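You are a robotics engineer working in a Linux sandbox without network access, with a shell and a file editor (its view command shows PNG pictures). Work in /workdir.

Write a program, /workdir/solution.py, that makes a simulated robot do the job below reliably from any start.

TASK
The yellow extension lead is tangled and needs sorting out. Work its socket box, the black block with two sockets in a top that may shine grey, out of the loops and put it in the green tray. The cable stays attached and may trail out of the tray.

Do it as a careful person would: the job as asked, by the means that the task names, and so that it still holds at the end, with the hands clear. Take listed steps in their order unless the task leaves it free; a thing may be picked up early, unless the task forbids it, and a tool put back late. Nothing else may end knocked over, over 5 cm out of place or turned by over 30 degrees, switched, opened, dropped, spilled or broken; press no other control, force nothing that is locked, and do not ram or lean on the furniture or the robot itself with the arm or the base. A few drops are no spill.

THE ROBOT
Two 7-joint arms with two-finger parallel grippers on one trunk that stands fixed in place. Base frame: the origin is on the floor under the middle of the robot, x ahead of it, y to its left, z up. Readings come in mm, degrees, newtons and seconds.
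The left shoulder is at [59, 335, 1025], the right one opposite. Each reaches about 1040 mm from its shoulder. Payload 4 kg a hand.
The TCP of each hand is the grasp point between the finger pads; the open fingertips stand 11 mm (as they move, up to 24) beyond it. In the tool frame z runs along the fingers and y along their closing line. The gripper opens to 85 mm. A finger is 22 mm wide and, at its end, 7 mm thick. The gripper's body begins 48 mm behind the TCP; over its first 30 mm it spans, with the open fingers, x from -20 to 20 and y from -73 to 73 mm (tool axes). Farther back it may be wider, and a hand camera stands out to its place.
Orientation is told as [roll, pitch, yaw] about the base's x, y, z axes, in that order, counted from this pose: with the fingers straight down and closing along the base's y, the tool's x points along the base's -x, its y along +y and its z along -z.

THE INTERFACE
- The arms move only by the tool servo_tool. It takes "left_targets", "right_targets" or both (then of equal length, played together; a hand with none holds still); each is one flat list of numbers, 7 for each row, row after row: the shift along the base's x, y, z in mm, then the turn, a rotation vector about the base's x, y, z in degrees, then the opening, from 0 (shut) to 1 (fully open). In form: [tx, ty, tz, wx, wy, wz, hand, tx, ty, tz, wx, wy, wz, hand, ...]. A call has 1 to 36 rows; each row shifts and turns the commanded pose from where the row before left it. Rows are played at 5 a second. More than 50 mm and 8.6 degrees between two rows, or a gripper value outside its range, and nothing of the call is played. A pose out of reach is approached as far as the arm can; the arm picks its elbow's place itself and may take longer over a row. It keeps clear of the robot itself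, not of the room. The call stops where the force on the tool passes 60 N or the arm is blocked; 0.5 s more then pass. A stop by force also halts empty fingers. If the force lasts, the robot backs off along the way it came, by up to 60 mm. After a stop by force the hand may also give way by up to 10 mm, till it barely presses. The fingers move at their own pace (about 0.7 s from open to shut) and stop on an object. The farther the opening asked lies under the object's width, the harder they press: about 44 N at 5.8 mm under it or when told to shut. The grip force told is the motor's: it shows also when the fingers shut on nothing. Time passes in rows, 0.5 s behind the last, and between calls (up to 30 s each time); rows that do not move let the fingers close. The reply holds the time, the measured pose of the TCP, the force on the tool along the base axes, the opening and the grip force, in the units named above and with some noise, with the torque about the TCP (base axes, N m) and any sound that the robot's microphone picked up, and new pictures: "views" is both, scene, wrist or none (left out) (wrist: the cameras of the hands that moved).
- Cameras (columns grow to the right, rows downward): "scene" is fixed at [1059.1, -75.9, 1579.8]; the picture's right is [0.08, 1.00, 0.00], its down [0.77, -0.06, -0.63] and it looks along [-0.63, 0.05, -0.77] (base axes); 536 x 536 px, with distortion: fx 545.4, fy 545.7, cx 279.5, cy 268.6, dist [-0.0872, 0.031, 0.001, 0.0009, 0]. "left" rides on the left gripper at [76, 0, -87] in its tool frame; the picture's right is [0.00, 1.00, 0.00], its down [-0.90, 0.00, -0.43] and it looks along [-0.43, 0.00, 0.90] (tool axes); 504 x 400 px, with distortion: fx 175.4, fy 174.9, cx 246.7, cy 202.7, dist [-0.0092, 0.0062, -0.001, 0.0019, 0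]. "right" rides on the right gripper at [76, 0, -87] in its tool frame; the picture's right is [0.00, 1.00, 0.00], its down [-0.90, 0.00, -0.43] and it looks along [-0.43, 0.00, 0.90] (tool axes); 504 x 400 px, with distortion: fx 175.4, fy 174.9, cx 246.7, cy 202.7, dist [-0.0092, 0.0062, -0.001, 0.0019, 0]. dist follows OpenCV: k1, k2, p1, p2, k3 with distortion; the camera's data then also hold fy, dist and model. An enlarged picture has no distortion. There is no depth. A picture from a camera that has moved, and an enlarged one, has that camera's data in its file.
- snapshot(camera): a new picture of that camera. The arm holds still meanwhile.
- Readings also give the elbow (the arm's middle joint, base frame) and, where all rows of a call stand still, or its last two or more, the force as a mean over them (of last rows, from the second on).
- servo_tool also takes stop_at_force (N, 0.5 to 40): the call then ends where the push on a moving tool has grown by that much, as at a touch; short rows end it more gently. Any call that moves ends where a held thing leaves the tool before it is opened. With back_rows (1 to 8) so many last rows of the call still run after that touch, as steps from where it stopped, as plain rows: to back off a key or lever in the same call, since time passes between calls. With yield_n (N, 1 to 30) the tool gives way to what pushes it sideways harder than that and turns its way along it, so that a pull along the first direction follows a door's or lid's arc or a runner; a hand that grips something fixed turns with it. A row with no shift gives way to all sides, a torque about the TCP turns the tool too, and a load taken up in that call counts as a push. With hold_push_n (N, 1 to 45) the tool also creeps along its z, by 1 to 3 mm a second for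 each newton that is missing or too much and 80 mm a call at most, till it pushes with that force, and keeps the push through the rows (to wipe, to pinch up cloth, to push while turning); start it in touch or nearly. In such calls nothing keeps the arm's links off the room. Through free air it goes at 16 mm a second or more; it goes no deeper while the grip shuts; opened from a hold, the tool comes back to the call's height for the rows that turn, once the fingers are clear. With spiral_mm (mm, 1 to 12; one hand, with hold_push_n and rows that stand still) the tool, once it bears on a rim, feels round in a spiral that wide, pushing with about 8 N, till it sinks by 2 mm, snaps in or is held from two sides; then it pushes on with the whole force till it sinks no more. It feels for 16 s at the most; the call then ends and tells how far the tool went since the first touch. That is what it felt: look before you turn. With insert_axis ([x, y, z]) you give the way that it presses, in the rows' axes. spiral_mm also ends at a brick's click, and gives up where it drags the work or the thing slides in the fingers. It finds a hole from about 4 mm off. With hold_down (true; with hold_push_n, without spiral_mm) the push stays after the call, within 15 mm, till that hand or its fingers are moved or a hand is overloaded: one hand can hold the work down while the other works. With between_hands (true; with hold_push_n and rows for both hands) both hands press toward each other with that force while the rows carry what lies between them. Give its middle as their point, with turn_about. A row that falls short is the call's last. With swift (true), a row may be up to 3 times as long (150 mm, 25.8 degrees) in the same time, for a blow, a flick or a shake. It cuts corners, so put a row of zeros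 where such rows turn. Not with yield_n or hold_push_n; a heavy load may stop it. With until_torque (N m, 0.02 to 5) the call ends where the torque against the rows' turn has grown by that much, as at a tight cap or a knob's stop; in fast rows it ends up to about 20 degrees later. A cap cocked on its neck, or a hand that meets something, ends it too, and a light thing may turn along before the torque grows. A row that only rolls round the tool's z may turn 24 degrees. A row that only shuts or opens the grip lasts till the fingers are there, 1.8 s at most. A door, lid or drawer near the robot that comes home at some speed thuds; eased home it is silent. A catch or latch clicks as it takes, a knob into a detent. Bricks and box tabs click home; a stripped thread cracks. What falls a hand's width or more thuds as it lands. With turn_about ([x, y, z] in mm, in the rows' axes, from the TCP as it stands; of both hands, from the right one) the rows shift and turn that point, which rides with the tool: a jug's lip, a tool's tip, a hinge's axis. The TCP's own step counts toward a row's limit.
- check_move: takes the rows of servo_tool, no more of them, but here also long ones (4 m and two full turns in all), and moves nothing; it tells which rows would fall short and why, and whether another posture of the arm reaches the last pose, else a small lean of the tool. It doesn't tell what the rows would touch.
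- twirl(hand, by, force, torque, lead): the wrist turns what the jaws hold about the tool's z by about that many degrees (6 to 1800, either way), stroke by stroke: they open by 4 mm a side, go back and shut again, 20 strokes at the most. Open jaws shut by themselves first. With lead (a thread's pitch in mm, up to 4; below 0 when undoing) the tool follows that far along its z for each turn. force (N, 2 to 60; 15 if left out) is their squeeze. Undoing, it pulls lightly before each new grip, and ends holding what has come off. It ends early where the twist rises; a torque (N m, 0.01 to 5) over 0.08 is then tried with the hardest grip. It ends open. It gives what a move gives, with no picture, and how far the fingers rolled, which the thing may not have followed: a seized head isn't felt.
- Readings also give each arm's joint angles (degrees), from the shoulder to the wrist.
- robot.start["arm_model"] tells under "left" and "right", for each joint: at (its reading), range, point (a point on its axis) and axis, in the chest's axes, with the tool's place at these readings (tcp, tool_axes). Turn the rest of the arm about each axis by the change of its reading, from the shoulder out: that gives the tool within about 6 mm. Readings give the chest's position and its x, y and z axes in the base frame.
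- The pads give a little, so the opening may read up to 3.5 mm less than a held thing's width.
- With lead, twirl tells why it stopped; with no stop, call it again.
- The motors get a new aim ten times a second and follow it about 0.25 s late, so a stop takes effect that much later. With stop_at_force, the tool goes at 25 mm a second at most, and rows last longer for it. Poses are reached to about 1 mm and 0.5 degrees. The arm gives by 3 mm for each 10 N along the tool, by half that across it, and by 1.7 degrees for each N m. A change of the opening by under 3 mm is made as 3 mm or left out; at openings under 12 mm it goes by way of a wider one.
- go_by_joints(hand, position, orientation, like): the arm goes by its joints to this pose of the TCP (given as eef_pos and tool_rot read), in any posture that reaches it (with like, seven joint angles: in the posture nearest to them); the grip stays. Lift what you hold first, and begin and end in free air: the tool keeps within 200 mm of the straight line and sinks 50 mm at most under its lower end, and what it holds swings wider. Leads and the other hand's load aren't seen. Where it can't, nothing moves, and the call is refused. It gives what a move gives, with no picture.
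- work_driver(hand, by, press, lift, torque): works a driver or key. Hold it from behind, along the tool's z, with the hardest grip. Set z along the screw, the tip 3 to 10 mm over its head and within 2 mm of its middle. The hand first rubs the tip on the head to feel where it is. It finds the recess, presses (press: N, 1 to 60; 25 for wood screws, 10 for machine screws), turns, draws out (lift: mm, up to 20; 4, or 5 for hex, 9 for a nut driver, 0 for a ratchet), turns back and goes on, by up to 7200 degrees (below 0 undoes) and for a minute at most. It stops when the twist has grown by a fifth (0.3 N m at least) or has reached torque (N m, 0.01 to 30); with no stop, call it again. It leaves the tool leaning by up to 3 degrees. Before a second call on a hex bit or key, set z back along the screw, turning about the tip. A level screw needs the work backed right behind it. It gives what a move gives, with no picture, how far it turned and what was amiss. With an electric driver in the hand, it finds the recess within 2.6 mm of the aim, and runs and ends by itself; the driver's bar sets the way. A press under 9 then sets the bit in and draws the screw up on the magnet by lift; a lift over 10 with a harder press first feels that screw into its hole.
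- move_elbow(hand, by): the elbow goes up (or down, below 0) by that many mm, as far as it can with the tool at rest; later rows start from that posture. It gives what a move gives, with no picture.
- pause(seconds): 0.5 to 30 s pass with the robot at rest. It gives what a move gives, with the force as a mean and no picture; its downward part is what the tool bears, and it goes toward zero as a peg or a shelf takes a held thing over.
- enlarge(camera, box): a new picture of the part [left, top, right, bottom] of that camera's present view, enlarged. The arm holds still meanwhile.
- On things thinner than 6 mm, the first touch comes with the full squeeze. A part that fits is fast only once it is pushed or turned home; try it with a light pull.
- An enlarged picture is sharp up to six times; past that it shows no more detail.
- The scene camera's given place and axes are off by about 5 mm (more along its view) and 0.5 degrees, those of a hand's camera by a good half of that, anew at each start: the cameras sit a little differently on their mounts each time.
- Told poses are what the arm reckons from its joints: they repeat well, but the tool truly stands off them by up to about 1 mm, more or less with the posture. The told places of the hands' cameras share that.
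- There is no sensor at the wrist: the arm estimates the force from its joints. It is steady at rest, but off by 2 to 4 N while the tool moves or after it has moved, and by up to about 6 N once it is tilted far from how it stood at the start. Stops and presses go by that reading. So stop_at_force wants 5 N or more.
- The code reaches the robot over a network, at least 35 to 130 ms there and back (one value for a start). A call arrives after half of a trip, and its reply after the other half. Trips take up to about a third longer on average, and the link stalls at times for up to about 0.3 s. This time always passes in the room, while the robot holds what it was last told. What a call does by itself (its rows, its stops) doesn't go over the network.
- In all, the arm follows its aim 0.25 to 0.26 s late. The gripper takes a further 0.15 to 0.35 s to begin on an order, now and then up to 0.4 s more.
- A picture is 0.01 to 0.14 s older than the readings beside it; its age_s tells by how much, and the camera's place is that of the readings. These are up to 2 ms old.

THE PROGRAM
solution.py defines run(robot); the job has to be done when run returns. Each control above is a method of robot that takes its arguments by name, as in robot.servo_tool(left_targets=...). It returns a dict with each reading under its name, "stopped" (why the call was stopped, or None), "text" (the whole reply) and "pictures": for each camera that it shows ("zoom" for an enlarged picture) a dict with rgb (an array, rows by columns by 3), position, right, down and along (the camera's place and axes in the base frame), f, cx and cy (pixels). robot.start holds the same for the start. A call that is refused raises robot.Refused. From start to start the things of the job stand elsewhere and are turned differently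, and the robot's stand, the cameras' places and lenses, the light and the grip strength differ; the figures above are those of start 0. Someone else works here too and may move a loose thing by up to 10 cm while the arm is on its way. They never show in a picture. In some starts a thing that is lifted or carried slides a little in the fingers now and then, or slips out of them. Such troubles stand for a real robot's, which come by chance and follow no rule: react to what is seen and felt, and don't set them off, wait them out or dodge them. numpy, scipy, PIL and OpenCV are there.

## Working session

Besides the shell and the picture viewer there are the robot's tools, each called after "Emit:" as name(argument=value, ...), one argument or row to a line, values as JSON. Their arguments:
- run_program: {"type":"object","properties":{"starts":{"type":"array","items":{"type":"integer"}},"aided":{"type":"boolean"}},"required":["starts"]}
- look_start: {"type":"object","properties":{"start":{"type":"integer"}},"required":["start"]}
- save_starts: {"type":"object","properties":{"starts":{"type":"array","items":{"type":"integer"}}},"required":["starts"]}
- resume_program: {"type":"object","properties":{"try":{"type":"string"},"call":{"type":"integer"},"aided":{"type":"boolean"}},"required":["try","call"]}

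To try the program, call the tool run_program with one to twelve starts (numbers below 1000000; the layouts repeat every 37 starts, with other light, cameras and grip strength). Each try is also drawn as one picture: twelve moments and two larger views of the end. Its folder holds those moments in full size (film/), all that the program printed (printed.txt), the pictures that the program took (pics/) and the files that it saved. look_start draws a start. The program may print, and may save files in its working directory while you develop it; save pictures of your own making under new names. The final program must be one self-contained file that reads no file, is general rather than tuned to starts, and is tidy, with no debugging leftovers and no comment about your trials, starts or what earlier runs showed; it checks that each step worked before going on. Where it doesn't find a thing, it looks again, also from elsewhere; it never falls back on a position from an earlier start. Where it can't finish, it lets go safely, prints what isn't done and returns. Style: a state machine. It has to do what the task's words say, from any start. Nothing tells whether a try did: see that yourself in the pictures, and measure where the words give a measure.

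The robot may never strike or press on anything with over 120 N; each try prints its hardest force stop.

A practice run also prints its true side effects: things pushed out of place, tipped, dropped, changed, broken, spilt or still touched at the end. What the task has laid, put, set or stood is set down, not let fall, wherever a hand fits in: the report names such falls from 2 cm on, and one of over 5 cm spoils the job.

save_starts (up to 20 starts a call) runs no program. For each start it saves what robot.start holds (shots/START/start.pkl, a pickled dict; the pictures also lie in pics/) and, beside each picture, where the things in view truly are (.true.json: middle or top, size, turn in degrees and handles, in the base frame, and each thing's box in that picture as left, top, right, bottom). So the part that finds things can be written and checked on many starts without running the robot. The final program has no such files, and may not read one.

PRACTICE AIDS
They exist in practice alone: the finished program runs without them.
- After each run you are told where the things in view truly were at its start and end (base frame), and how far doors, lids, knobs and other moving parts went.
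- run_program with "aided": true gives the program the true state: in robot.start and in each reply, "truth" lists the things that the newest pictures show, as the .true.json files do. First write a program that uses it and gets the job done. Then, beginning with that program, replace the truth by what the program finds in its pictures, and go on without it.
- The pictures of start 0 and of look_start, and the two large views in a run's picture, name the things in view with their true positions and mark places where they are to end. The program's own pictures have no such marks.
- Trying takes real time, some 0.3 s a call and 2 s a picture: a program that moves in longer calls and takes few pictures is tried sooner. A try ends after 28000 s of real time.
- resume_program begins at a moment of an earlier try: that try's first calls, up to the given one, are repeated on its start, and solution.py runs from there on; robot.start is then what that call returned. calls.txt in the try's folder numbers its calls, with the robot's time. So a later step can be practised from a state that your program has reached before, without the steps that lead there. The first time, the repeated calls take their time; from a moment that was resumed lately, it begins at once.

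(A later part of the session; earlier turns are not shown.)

```bash
cd /workdir && cut -c1-200 runs/022_start4/full.txt | sed -n '30,200p'
```

```text
   #14 t=47.1 r [578, -209, 874] [0, 25, -171] [-1, -1, -1] 85.2 [21, 28, 10, 112, -13, 15, 8] 
   #15 t=48.3 r [674, -295, 862] [0, 25, -171] [-3, -1, -2] 85.2 [5, 38, 5, 95, -15, 23, 20] 
   #16 t=49.6 r [716, -182, 865] [0, 25, -170] [-2, 1, -1] 85.2 [21, 44, 13, 83, -13, 30, 6] 
box [ 725. -227.  756.] 25 6 0.85 0.62
strands 0 0
GRASP
   #17 t=51.8 r [717, -230, 820] [0, 41, -155] [-2, -1, -1] 85.2 [-14, 49, -25, 100, -9, -4, 37] 
recheck [1.5 0.8 1.3] 0.75
   #18 t=54.9 r [718, -230, 760] [0, 42, -155] [-3, -2, -2] 85.2 [-16, 58, -27, 100, -5, -12, 38] 
        T  box [725.0, -227.0, 755.0] 25 175
   #19 t=57.0 r [718, -230, 760] [0, 42, -155] [-3, 0, -1] 66.4 [-16, 58, -27, 100, -5, -12, 38] 
        T  box [725.0, -227.0, 754.0] 25 175
   #20 t=59.6 r [746, -216, 839] [0, 35, -154] [-2, -1, -3] 66.4 [-4, 48, -14, 88, -10, 12, 33] 
        T  box [752.0, -214.0, 832.0] 25 178
CARRY
   #21 t=67.2 r [469, 276, 822] [0, 35, -67] [1, 0, -4] 66.4 [29, 68, -40, 53, 4, 52, 69] 
        T  box [467.0, 281.0, 816.0] 113 178
        T tray [422.0, 384.0, 742.0] -53 0
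AIM
held [467. 282. 815.] 113 0 0.75
tray (array([423., 384., 742.]), 127) [0.64 0.64 0.18 0.28 0.3 ]
SET_DOWN
   #22 t=70.7 r [407, 402, 817] [2, 36, -64] [1, -3, -1] 66.4 [45, 76, -37, 33, 5, 56, 64] 
        T  box [405.0, 407.0, 810.0] 115 179
        T tray [387.0, 418.0, 742.0] -41 0
   #23 t=73.3 r [408, 402, 782] [2, 35, -63] [1, -2, 1] 66.0 [45, 79, -37, 33, 5, 54, 65] stopped in row 10 (right hand): the force on the tool changed by as much as was asked; the commanded pose now 
        T  box [406.0, 407.0, 775.0] 115 177
        T tray [387.0, 417.0, 742.0] -40 0
held [405. 407. 776.] 114 2 0.76
   #24 t=74.8 r [408, 401, 826] [2, 38, -63] [1, -1, -2] 66.0 [44, 75, -39, 35, 4, 55, 66] 
        T  box [406.0, 407.0, 819.0] 115 179
        T tray [387.0, 417.0, 742.0] -41 0
CARRY
   #25 t=77.0 r [464, 285, 826] [0, 37, -64] [-1, -1, -2] 66.0 [29, 70, -41, 51, 3, 54, 73] 
        T  box [462.0, 291.0, 819.0] 115 179
AIM
held [461. 291. 818.] 115 2 0.75
tray (array([387., 418., 742.]), 139) [0.66 0.65 0.18 0.41]
The tray has moved.
CARRY
   #26 t=81.2 r [602, 118, 827] [0, 38, -69] [-1, 0, -2] 66.0 [10, 71, -43, 49, 2, 62, 85] 
        T  box [600.0, 124.0, 820.0] 110 179
AIM
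held [600. 124. 821.] 109 2 0.76
tray (array([383., 421., 742.]), 139) [0.5  0.34 0.11 0.05]
SET_DOWN
   #27 t=84.2 r [558, 241, 810] [0, 36, -69] [-3, -4, -3] 66.0 [25, 75, -39, 40, 3, 60, 76] 
        T  box [556.0, 247.0, 804.0] 110 179
   #28 t=87.6 r [559, 241, 755] [1, 37, -69] [-1, -2, 1] 66.0 [25, 79, -39, 40, 3, 56, 78] stopped in row 14 (right hand): the force on the tool changed by as much as was asked; the commanded pose now
        T  box [557.0, 247.0, 748.0] 110 179
held [557. 247. 748.] 109 1 0.75
   #29 t=89.5 r [558, 242, 754] [0, 36, -69] [-3, -2, -1] 85.2 [25, 80, -39, 39, 3, 57, 79] 
        T  box [556.0, 241.0, 747.0] 105 166
   #30 t=91.5 r [567, 219, 856] [0, 36, -69] [0, 0, -3] 85.2 [23, 71, -40, 40, 2, 65, 76] 
INSPECT
   #31 t=94.1 r [428, 159, 868] [0, 25, -130] [-3, 0, -2] 85.2 [58, 37, 6, 96, -4, 22, -1] 
   #32 t=95.5 r [558, 155, 858] [0, 25, -131] [-2, -2, -1] 85.2 [43, 46, 0, 78, -5, 31, 10] 
   #33 t=97.5 r [516, 268, 858] [0, 25, -130] [-2, 1, 0] 85.2 [55, 54, 4, 62, -3, 40, -1] 
box [555. 241. 750.] 105 11 0.85 0.38
strands 0 0
GRASP
   #34 t=103.7 r [316, -641, 1026] [0, 0, 130] [-1, 0, -2] 85.2 [-7, 20, 61, 95, -18, 75, 21] 
   #35 t=107.1 l [556, 232, 814] [11, 5, -74] [0, 1, 0] 85.2 [33, 40, 25, 101, -11, 35, -112] 
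recheck [1.1 2.5 1.7] 0.79
   #36 t=110.2 l [557, 236, 755] [10, 6, -74] [1, 0, -1] 85.2 [32, 47, 23, 102, -13, 28, -111] 
   #37 t=112.1 l [557, 236, 755] [10, 6, -74] [0, -1, -1] 66.8 [32, 47, 23, 102, -13, 28, -111] 
        T  box [557.0, 242.0, 747.0] 105 167
   #38 t=114.7 l [550, 264, 838] [0, 5, -75] [1, -1, -4] 66.8 [24, 40, 22, 92, -11, 52, -104] 
        T  box [548.0, 269.0, 830.0] 104 177
CARRY
   #39 t=116.9 l [432, 320, 824] [0, 5, -59] [3, 0, -3] 66.8 [24, 31, 26, 116, -15, 39, -110] 
        T  box [429.0, 324.0, 816.0] 120 177
        T tray [386.0, 418.0, 742.0] -40 0
AIM
held [429. 325. 817.] 120 0 0.76
tray (array([388., 418., 742.]), 140) [0.61 0.6  0.11 0.62 0.1 ]
SET_DOWN
   #40 t=120.2 l [371, 429, 816] [0, 5, -58] [2, -2, -3] 66.8 [5, 28, 25, 126, -13, 31, -93] 
        T  box [368.0, 434.0, 807.0] 122 178
        T tray [352.0, 435.0, 742.0] -30 0
   #41 t=122.3 l [370, 428, 789] [0, 5, -58] [2, -2, -2] 66.4 [3, 31, 22, 128, -16, 25, -91] stopped in row 8 (left hand): the force on the tool changed by as much as was asked; the commanded pose now
        T  box [367.0, 433.0, 781.0] 122 179
        T tray [353.0, 435.0, 742.0] -30 0
held [367. 434. 783.] 122 0 0.78
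   #42 t=123.9 l [370, 429, 826] [0, 5, -58] [1, -1, -3] 66.4 [6, 26, 26, 126, -13, 32, -94] 
        T  box [367.0, 433.0, 818.0] 122 179
CARRY
   #43 t=126.2 l [436, 318, 825] [0, 5, -58] [0, 0, -3] 66.4 [24, 31, 26, 115, -15, 40, -111] 
        T  box [433.0, 322.0, 817.0] 122 179
AIM
held [433. 324. 819.] 122 0 0.77
tray (array([354., 434., 742.]), -30) [0.37 0.59 0.13 0.18 0.33]
The tray has moved.
CARRY
   #44 t=128.1 l [411, 340, 827] [0, 4, -48] [0, 0, -4] 66.4 [22, 29, 29, 120, -17, 38, -115] 
        T  box [408.0, 344.0, 819.0] 132 179
AIM
held [407. 345. 820.] 132 0 0.78
tray (array([353., 436., 742.]), -30) [0.63 0.63 0.13 0.63 0.1 ]
SET_DOWN
   #45 t=131.4 l [334, 444, 816] [0, 5, -48] [0, 0, -3] 66.0 [4, 26, 29, 132, -16, 28, -95] 
        T  box [330.0, 448.0, 808.0] 132 179
   #46 t=134.5 l [334, 444, 765] [0, 4, -48] [0, 0, 1] 66.0 [-4, 34, 20, 134, -24, 17, -89] stopped in row 13 (left hand): the force on the tool changed by as much as was asked; the commanded pose now
        T  box [330.0, 447.0, 757.0] 132 178
        T tray [354.0, 435.0, 742.0] -30 0
held [330. 448. 758.] 132 1 0.77
   #47 t=136.5 l [334, 444, 764] [0, 5, -48] [0, 1, -1] 85.2 [-3, 34, 20, 134, -24, 17, -89] 
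        T  box [334.0, 450.0, 761.0] 129 167
   #48 t=138.7 l [336, 442, 874] [0, 5, -48] [1, 1, -2] 85.2 [12, 17, 36, 127, -9, 40, -101] 
        T  box [335.0, 452.0, 756.0] 122 170
INSPECT
   #49 t=144.7 l [297, 601, 879] [0, 25, 118] [0, -1, 0] 85.2 [-101, 44, -56, 106, 14, 58, 104] 
   #50 t=145.9 l [245, 482, 867] [0, 25, 118] [0, -1, -1] 85.2 [-110, 35, -63, 130, 11, 43, 103] 
   #51 t=147.3 l [366, 478, 868] [0, 25, 117] [0, 1, -1] 85.2 [-86, 39, -57, 118, 10, 42, 90] 
box [335. 452. 758.] 122 11 0.81 0.36
strands 113 (array([-63., -21.]), array([-59.,  11.]))
tray (array([354., 434., 742.]), 150) [0.71 0.71 0.15 0.15 0.15]
   #52 t=153.2 l [313, 642, 1025] [0, 0, -130] [1, -1, -2] 85.2 [-72, 16, -28, 93, 8, 72, -7] 
The socket box is out of the loops and lies in the tray.
```

View /workdir/runs/022_start4/film.png

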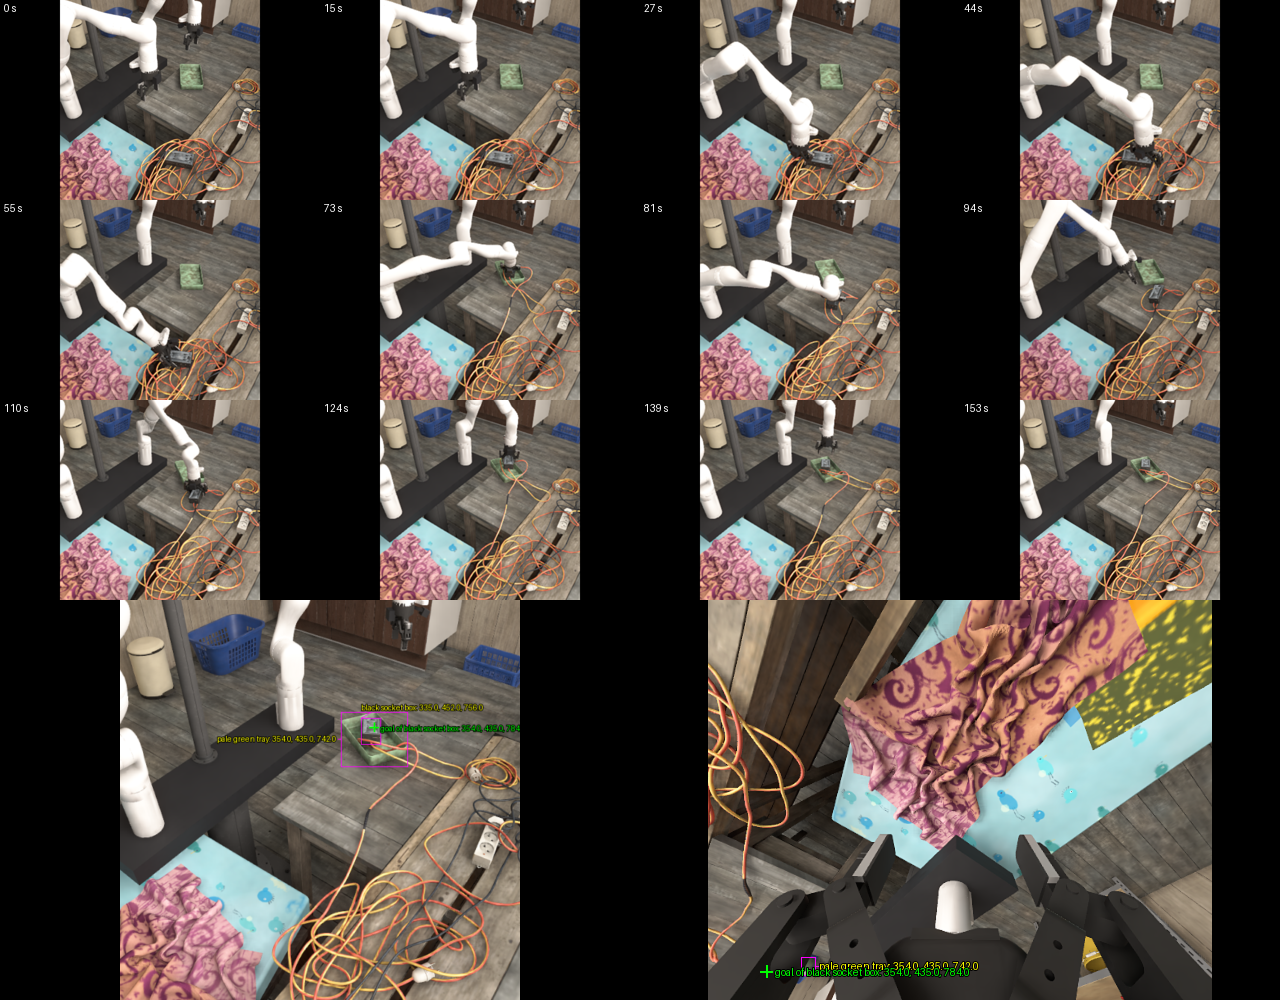

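```bash
cd /workdir && cut -c1-200 runs/022_start12/full.txt | sed -n '30,200p'
```

```text
   #15 t=48.9 r [676, -293, 867] [0, 25, -171] [0, 0, -1] 85.0 [-7, 38, -14, 94, 14, 24, -4] 
   #16 t=51.0 r [718, -180, 869] [0, 25, -170] [0, -1, -2] 85.0 [10, 44, -7, 82, 14, 30, -15] 
box [ 727. -223.  759.] 25 6 0.85 0.63
strands 0 0
GRASP
   #17 t=53.3 r [719, -226, 822] [1, 41, -155] [0, 0, 0] 85.0 [-11, 48, -21, 100, 21, -5, 5] 
recheck [ 0.6 -2.  -1.4] 0.81
   #18 t=56.6 r [720, -228, 760] [2, 43, -154] [0, 1, 0] 85.0 [-7, 55, -14, 102, 20, -18, 7] 
   #19 t=59.4 r [720, -228, 760] [2, 43, -154] [1, -2, 0] 66.7 [-7, 55, -14, 102, 20, -17, 7] 
        T  box [725.0, -225.0, 754.0] 25 175
   #20 t=62.0 r [748, -215, 838] [0, 35, -156] [0, -1, -4] 66.7 [-9, 49, -23, 88, 19, 13, 6] 
        T  box [752.0, -213.0, 831.0] 24 176
CARRY
   #21 t=68.5 r [531, 86, 823] [10, 27, -2] [0, -1, -2] 66.7 [19, 80, -66, 31, 38, 96, 127] 
        T  box [526.0, 87.0, 816.0] 171 167
AIM
held [527.  88. 817.] 171 14 0.72
tray (array([438., 145., 742.]), 11) [0.56 0.56 0.06 0.09 0.33]
SET_DOWN
   #22 t=72.0 r [416, 139, 816] [2, 38, -5] [2, 0, -3] 66.7 [26, 82, -66, 34, 31, 99, 116] 
        T  box [410.0, 139.0, 809.0] 174 180
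        T tray [418.0, 147.0, 742.0] -171 0
   #23 t=75.0 r [418, 140, 771] [3, 36, -4] [1, 2, 0] 65.9 [25, 84, -64, 38, 32, 93, 117] stopped in row 12 (right hand): the force on the tool changed by as much as was asked; the commanded pose now 
        T  box [412.0, 140.0, 764.0] 174 176
        T tray [421.0, 149.0, 742.0] -171 0
held [412. 140. 765.] 174 4 0.75
   #24 t=76.7 r [417, 140, 824] [1, 39, -6] [0, 1, -3] 65.9 [28, 82, -65, 31, 29, 102, 116] 
        T  box [411.0, 140.0, 818.0] 173 179
        T tray [420.0, 149.0, 742.0] -171 0
CARRY
   #25 t=78.9 r [526, 86, 826] [13, 27, 0] [-1, 2, -5] 65.9 [17, 78, -64, 35, 33, 94, 130] 
        T  box [521.0, 87.0, 818.0] 172 164
AIM
held [522.  87. 819.] 172 16 0.73
tray (array([421., 148., 742.]), 9) [0.58 0.58 0.08 0.1  0.37]
SET_DOWN
   #26 t=82.4 r [401, 143, 815] [0, 39, -9] [2, 1, -2] 65.9 [26, 81, -64, 38, 28, 96, 112] 
        T  box [395.0, 143.0, 809.0] 171 179
   #27 t=86.0 r [401, 144, 753] [0, 38, -9] [3, 2, 3] 65.9 [26, 85, -62, 40, 29, 91, 114] stopped in row 15 (right hand): the force on the tool changed by as much as was asked; the commanded pose now 
        T  box [394.0, 144.0, 746.0] 171 178
        T tray [420.0, 149.0, 742.0] -172 0
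held [395. 144. 748.] 171 2 0.73
   #28 t=87.9 r [398, 143, 752] [0, 39, -9] [2, 0, 0] 85.0 [26, 86, -62, 39, 29, 92, 114] 
        T  box [392.0, 141.0, 754.0] 168 171
   #29 t=89.9 r [424, 139, 854] [0, 39, -9] [0, 1, -1] 85.0 [28, 79, -62, 28, 26, 104, 114] 
        T  box [395.0, 141.0, 754.0] 162 172
INSPECT
   #30 t=93.7 r [276, 44, 867] [0, 25, -125] [0, 1, -1] 85.0 [69, 20, 9, 130, -4, 5, -3] 
   #31 t=95.0 r [404, 53, 857] [0, 25, -125] [-1, -1, -2] 85.0 [40, 29, -7, 115, -1, 11, 10] 
   #32 t=96.3 r [352, 162, 857] [0, 25, -125] [0, 0, -2] 85.0 [65, 34, 6, 105, -2, 16, -4] 
box [396. 143. 758.] 162 7 0.81 0.42
strands 146 (array([-62., -14.]), array([-57.,  22.]))
tray (array([421., 152., 742.]), 9) [0.57 0.57 0.03 0.11 0.57]
   #33 t=102.7 r [314, -640, 1025] [0, 0, 130] [1, 0, -1] 85.0 [80, -24, 113, 96, 23, 76, -21] 
The socket box is out of the loops and lies in the tray.
```

```bash
cd /workdir && ls runs/022_start4/film runs/022_start4/pics && python -c "
from PIL import Image
import glob
fs=sorted(glob.glob('runs/022_start4/film/*'))
print(fs)
ims=[Image.open(f) for f in fs]
print([i.size for i in ims])
"
```

```text
runs/022_start4/film:
00_0s.png
01_15s.png
02_27s.png
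03_44s.png
04_55s.png
05_73s.png
06_81s.png
07_94s.png
08_110s.png
09_124s.png
10_139s.png
11_153s.png

runs/022_start4/pics:
000_left.json
000_left.png
000_right.json
000_right.png
000_scene.json
000_scene.png
001_left.json
001_left.png
003_left.json
003_left.png
006_right.json
006_right.png
008_right.json
008_right.png
009_right.json
009_right.png
020_right.json
020_right.png
021_right.json
021_right.png
022_right.json
022_right.png
024_right.json
024_right.png
029_right.json
029_right.png
032_right.json
032_right.png
035_right.json
035_right.png
036_right.json
036_right.png
039_right.json
039_right.png
043_right.json
043_right.png
045_right.json
045_right.png
046_right.json
046_right.png
049_left.json
049_left.png
054_left.json
054_left.png
057_left.json
057_left.png
060_left.json
060_left.png
061_left.json
061_left.png
064_left.json
064_left.png
068_left.json
068_left.png
069_left.json
069_left.png
070_left.json
070_left.png
['runs/022_start4/film/00_0s.png', 'runs/022_start4/film/01_15s.png', 'runs/022_start4/film/02_27s.png', 'runs/022_start4/film/03_44s.png', 'runs/022_start4/film/04_55s.png', 'runs/022_start4/film/05_73s.png', 'runs/022_start4/film/06_81s.png', 'runs/022_start4/film/07_94s.png', 'runs/022_start4/film/08_110s.png', 'runs/022_start4/film/09_124s.png', 'runs/022_start4/film/10_139s.png', 'runs/022_start4/film/11_153s.png']
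[(640, 400), (640, 400), (640, 400), (640, 400), (640, 400), (640, 400), (640, 400), (640, 400), (640, 400), (640, 400), (640, 400), (640, 400)]
```

```bash
cd /workdir && cat lm.py; python -c "
from PIL import Image
import glob
fs=sorted(glob.glob('runs/022_start4/film/*'))[5:11]
ims=[Image.open(f).crop((240,80,520,400)).resize((560,640),Image.LANCZOS) for f in fs]
m=Image.new('RGB',(560*3,1280))
for i,im in enumerate(ims): m.paste(im,(560*(i%3),640*(i//3)))
m.save('pics/m2.png')
"; python lm.py 3 022_4:21 022_4:23 022_4:26 022_4:31 022_4:32 022_4:33 022_4:39 022_4:49 022_4:51
```

```text
# lm.py COLS run:idx[:cam] ...
import sys,pickle,cv2,numpy as np,glob
cols=int(sys.argv[1]); ims=[]; L={}
for a in sys.argv[2:]:
    p=a.split(':'); d='runs/'+p[0].replace('_','_start')
    if d not in L: L[d]=pickle.load(open(d+'/log.pkl','rb'))
    P=L[d][int(p[1])][2]['pictures']; im=cv2.resize(P[p[2] if len(p)>2 else list(P)[0]]['rgb'][...,::-1].copy(),(504,400))
    cv2.putText(im,a,(4,14),0,.5,(0,255,255),1); ims.append(im)
while len(ims)%cols: ims.append(ims[0]*0)
cv2.imwrite('pics/m.png',np.vstack([np.hstack(ims[i:i+cols]) for i in range(0,len(ims),cols)]))
```

View /workdir/pics/m2.png

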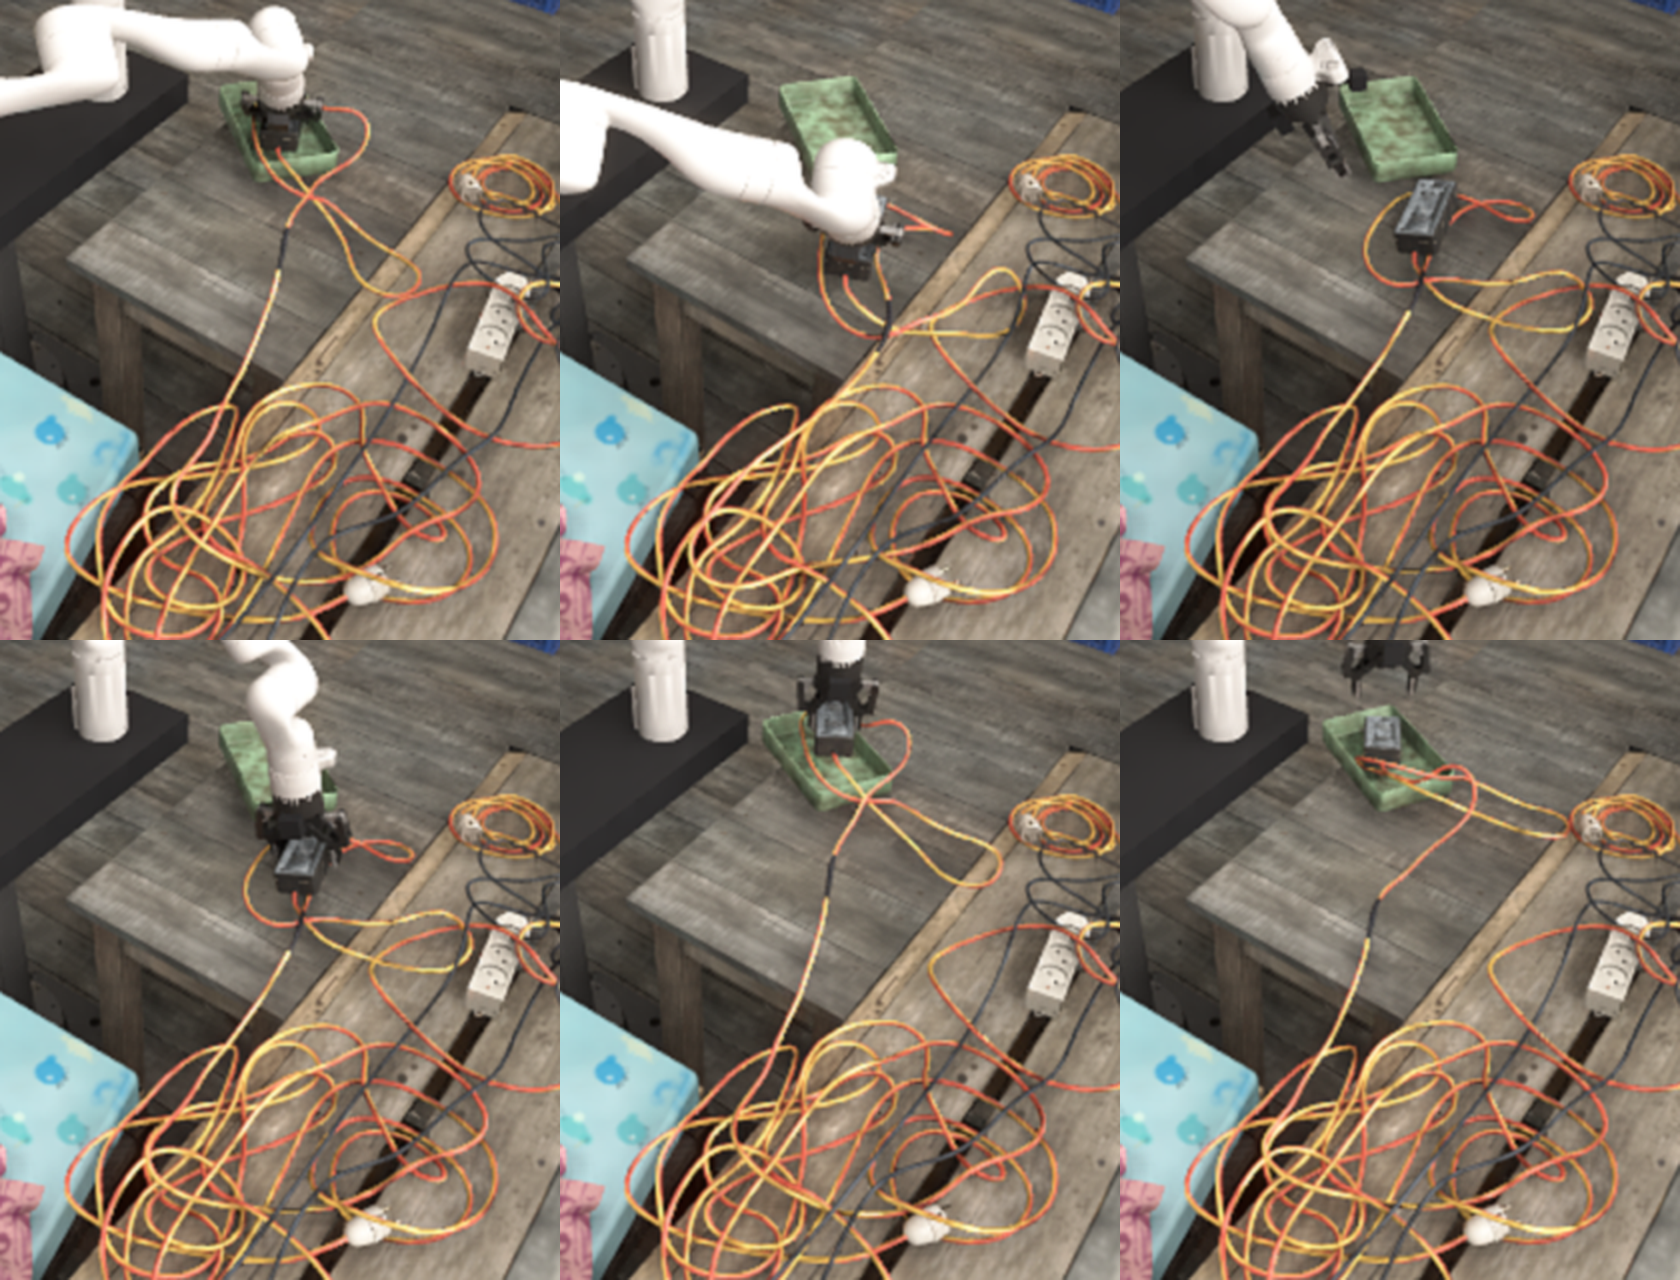

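View /workdir/pics/m.png

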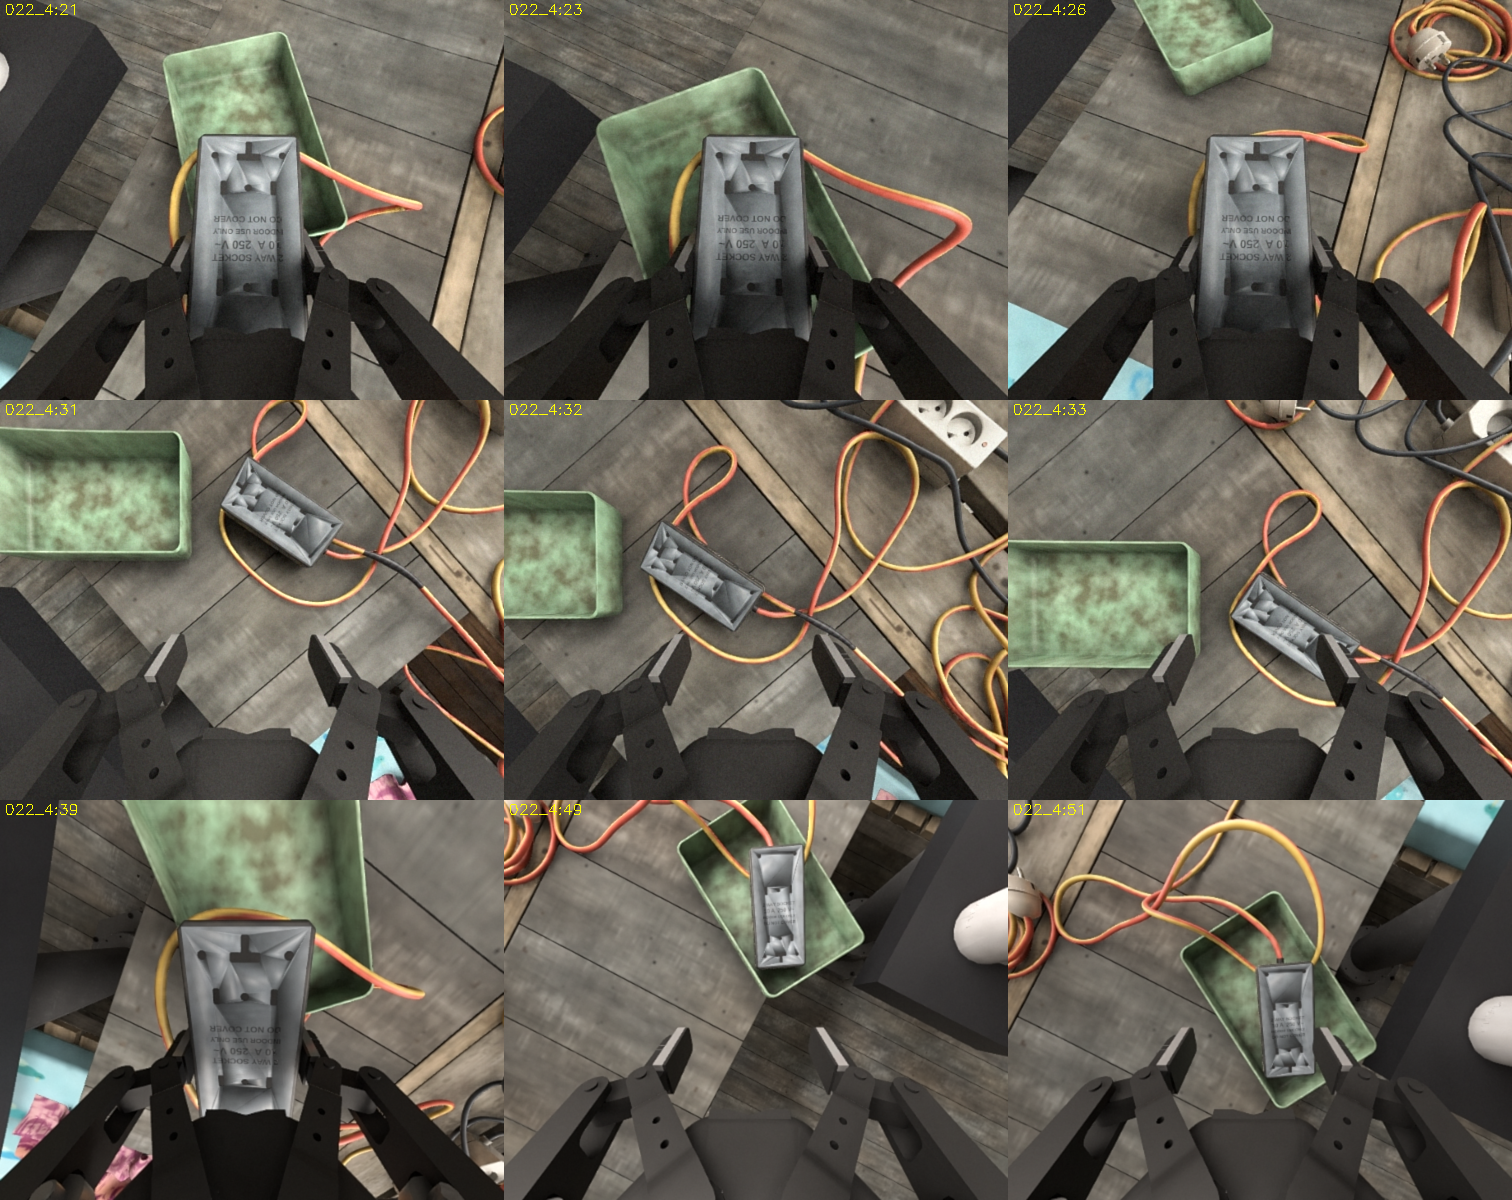

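```bash
cd /workdir && for s in 12 4 10 0 11 15 16 17; do echo $s $(grep -A1 -E '^(GRASP|CARRY)' runs/022_start$s/full.txt | grep -o '#[0-9]*' | tr '\n' ' '); done
```

```text
12 #17 #21 #25
4 #17 #21 #25 #26 #34 #39 #43 #44
10 #17 #21
0 #17 #26 #30
11 #17 #21
15 #17 #21
16 #17 #21
17 #17 #21
```

```bash
cd /workdir && python lm.py 4 022_12:17 022_4:17 022_10:17 022_0:26 022_12:21 022_4:21 022_10:21 022_0:30 022_11:17 022_15:17 022_16:17 022_17:17 022_11:21 022_15:21 022_16:21 022_17:21
```

```text
(no output)
```

View /workdir/pics/m.png

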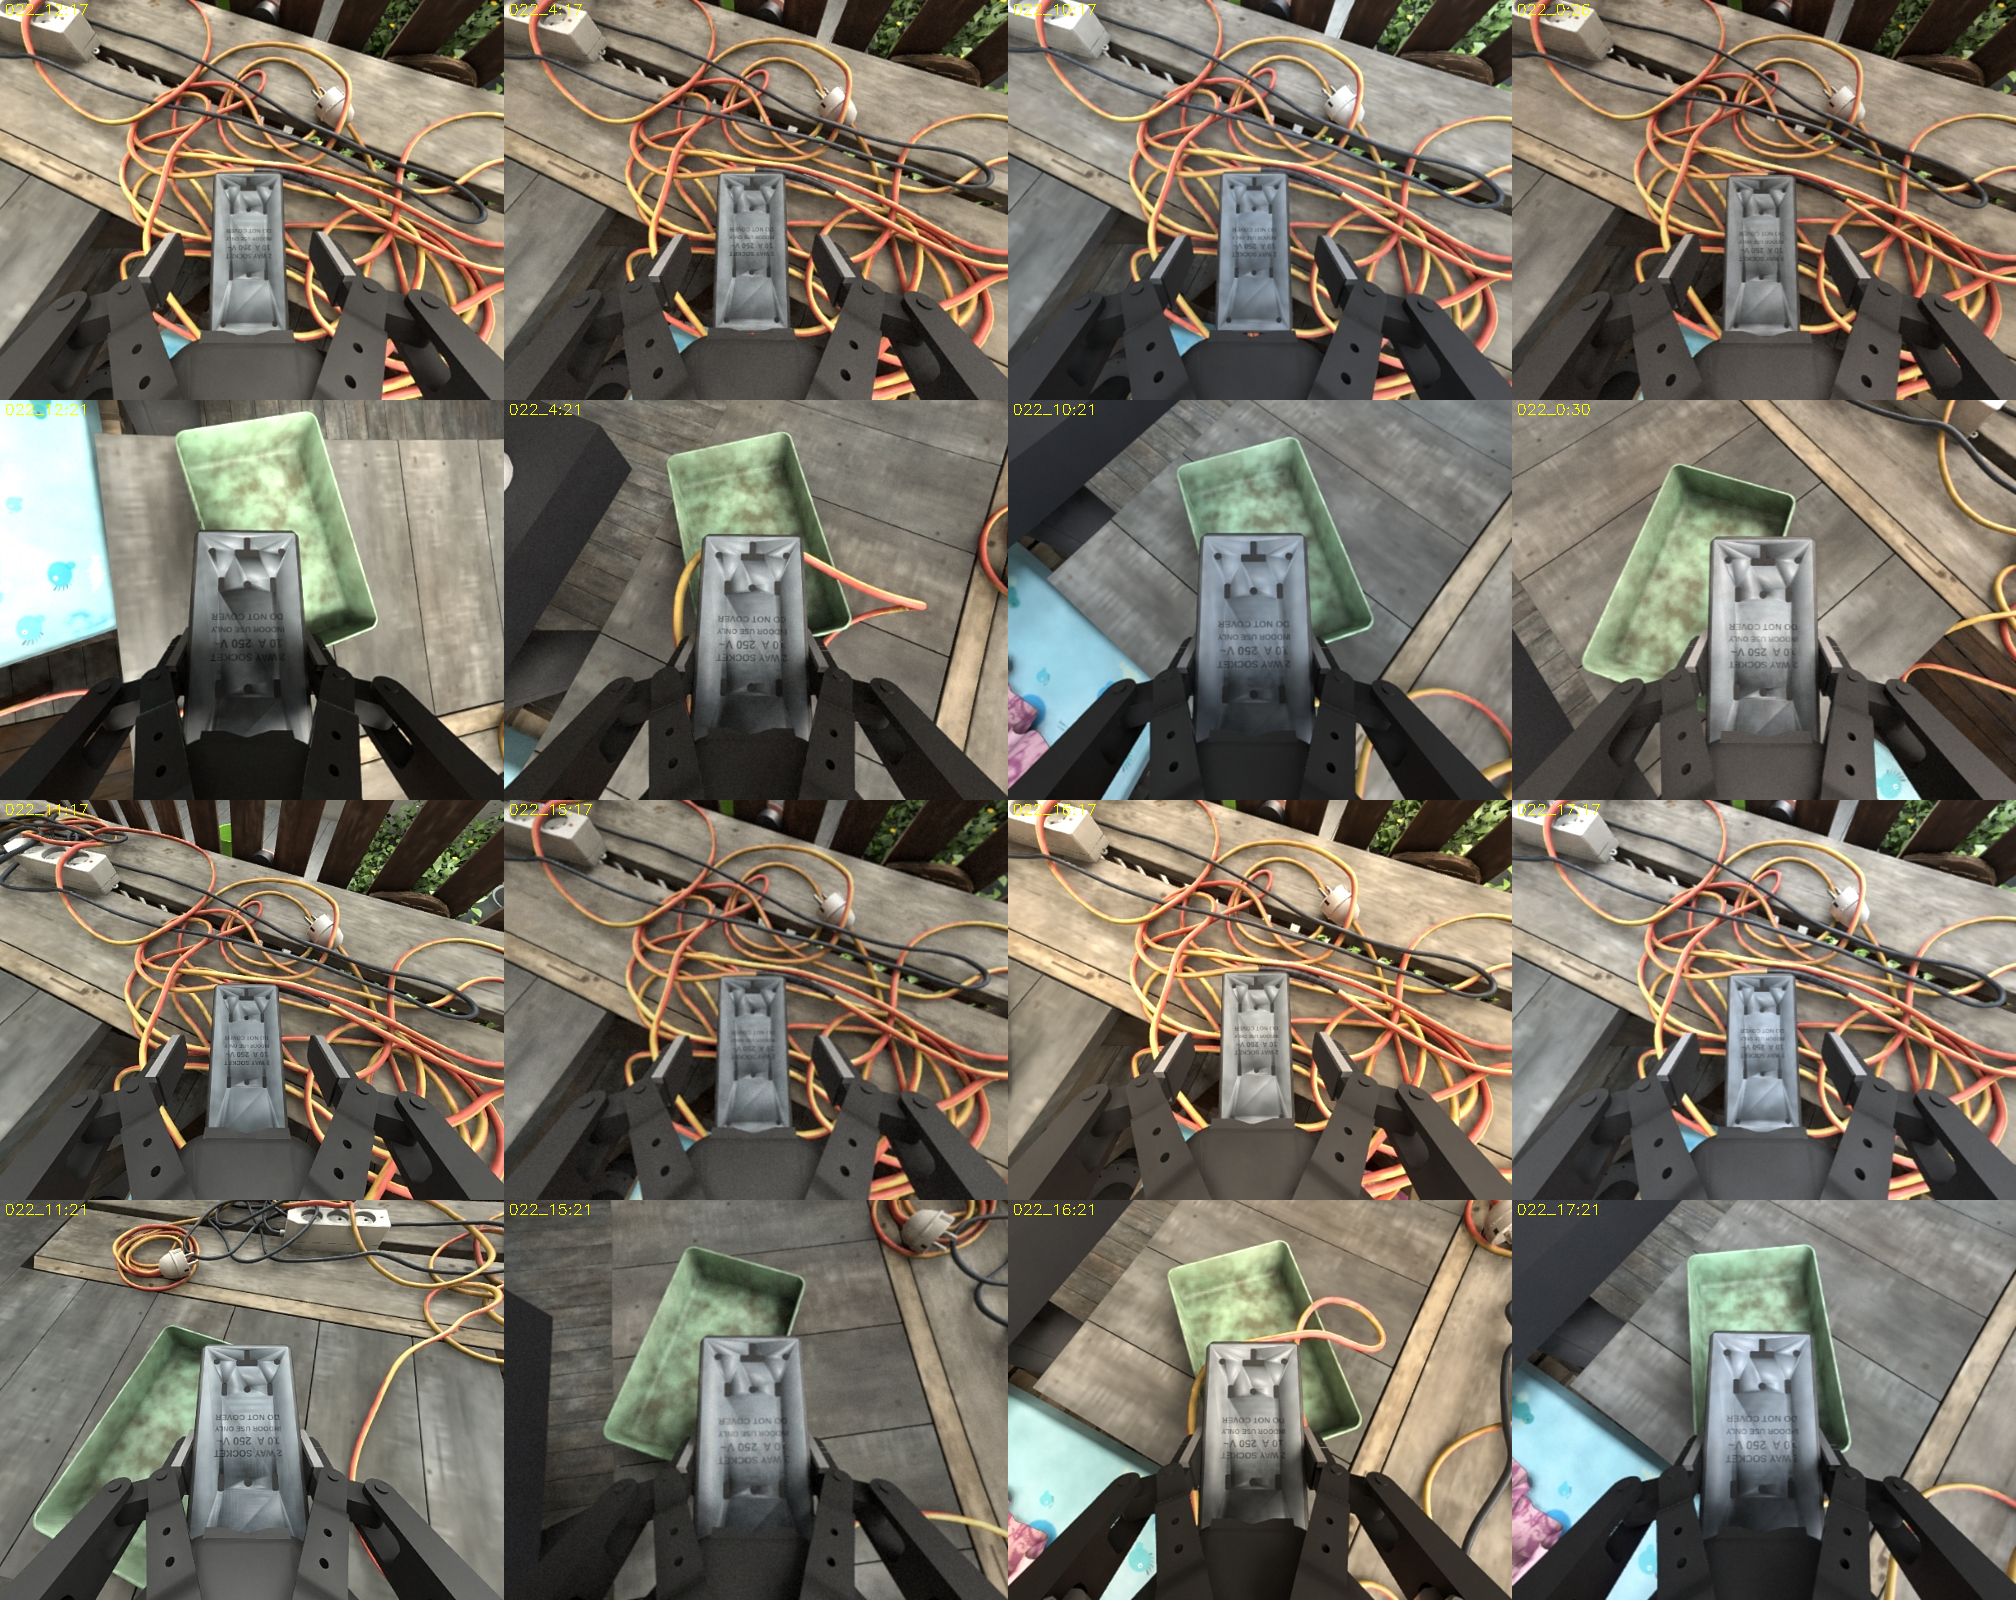

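```bash
cd /workdir && cat src/x_step.py src/x_unloop.py; head -30 runs/022_start4/calls.txt | cut -c1-150; python -c "
from PIL import Image
import glob
m=Image.new('RGB',(480*4,1100))
for i,s in enumerate([12,4,10,0,11,15,16,17]):
    f=sorted(glob.glob('runs/022_start%d/film/*'%s))[-1]
    m.paste(Image.open(f).crop((240,80,520,400)).resize((480,550),Image.LANCZOS),(480*(i%4),550*(i//4)))
m.save('pics/m2.png')
"
```

```text
def run(robot):
    hand = Hand(robot, "right"); hand.opening = 0
    box = Pose.level([734, -223, 755], 23); nose = 71
    def beside(along, height): return hand.eased(box @ hand_pose([along, -53, 21 + height], 90, 0))
    for a, h, o in [(45, -8, 34), (45, -8, 60), (45, -8, 85), (35, -10, 85), (25, -12, 85), (15, -12, 85), (5, -12, 85), (-5, -12, 85), (-5, 10, 85), (-5, 30, 85), (-5, 50, 85), (-5, 90, 85)]:
        hand.move(beside(nose + a, h), opening=o, step=5, views="wrist")

FILM = False
def run(robot):
    job = Job(robot)
    T = {t["name"]: t for t in robot.start["truth"]}
    job.tray = Pose.level(np.array(T["pale green tray"]["centre"]) + [0, 0, .5], T["pale green tray"]["yaw"])
    job.sightings = [np.array(T["black socket box"]["centre"])]
    c = View(robot.start["pictures"]["scene"]).project(job.sightings[0][None] + [50, 0, 20])[0]
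    play = Hand.play
    def filmed(self, rows, **o):
        o["views"] = "wrist"
        play(self, rows, **o)
        robot.enlarge(camera="scene", box=[int(c[0] - 70), int(c[1] - 60), int(c[0] + 70), int(c[1] + 60)])
    for k in range(3):
        print("INSPECT")
        if job.inspect() != State.UNLOOP or k == 2: break
        print("UNLOOP")
        if FILM: Hand.play = filmed
        job.unloop()
        Hand.play = play
    print("End", len(job.strands), job.box and job.box.pos.round())
1 9.6 s servo_tool
2 11.0 s servo_tool
3 14.7 s servo_tool
4 20.1 s servo_tool
5 21.4 s servo_tool
6 22.6 s servo_tool
7 26.7 s servo_tool
8 28.9 s servo_tool
9 30.7 s servo_tool
10 36.7 s servo_tool
11 39.1 s servo_tool
12 40.9 s servo_tool
13 43.5 s servo_tool
14 47.1 s servo_tool
15 48.3 s servo_tool
16 49.6 s servo_tool
17 51.8 s servo_tool
18 54.9 s servo_tool
19 57.0 s servo_tool
20 59.6 s servo_tool
21 67.2 s servo_tool
22 70.7 s servo_tool
23 73.3 s servo_tool
24 74.8 s servo_tool
25 77.0 s servo_tool
26 81.2 s servo_tool
27 84.2 s servo_tool
28 87.6 s servo_tool
29 89.5 s servo_tool
30 91.5 s servo_tool
```

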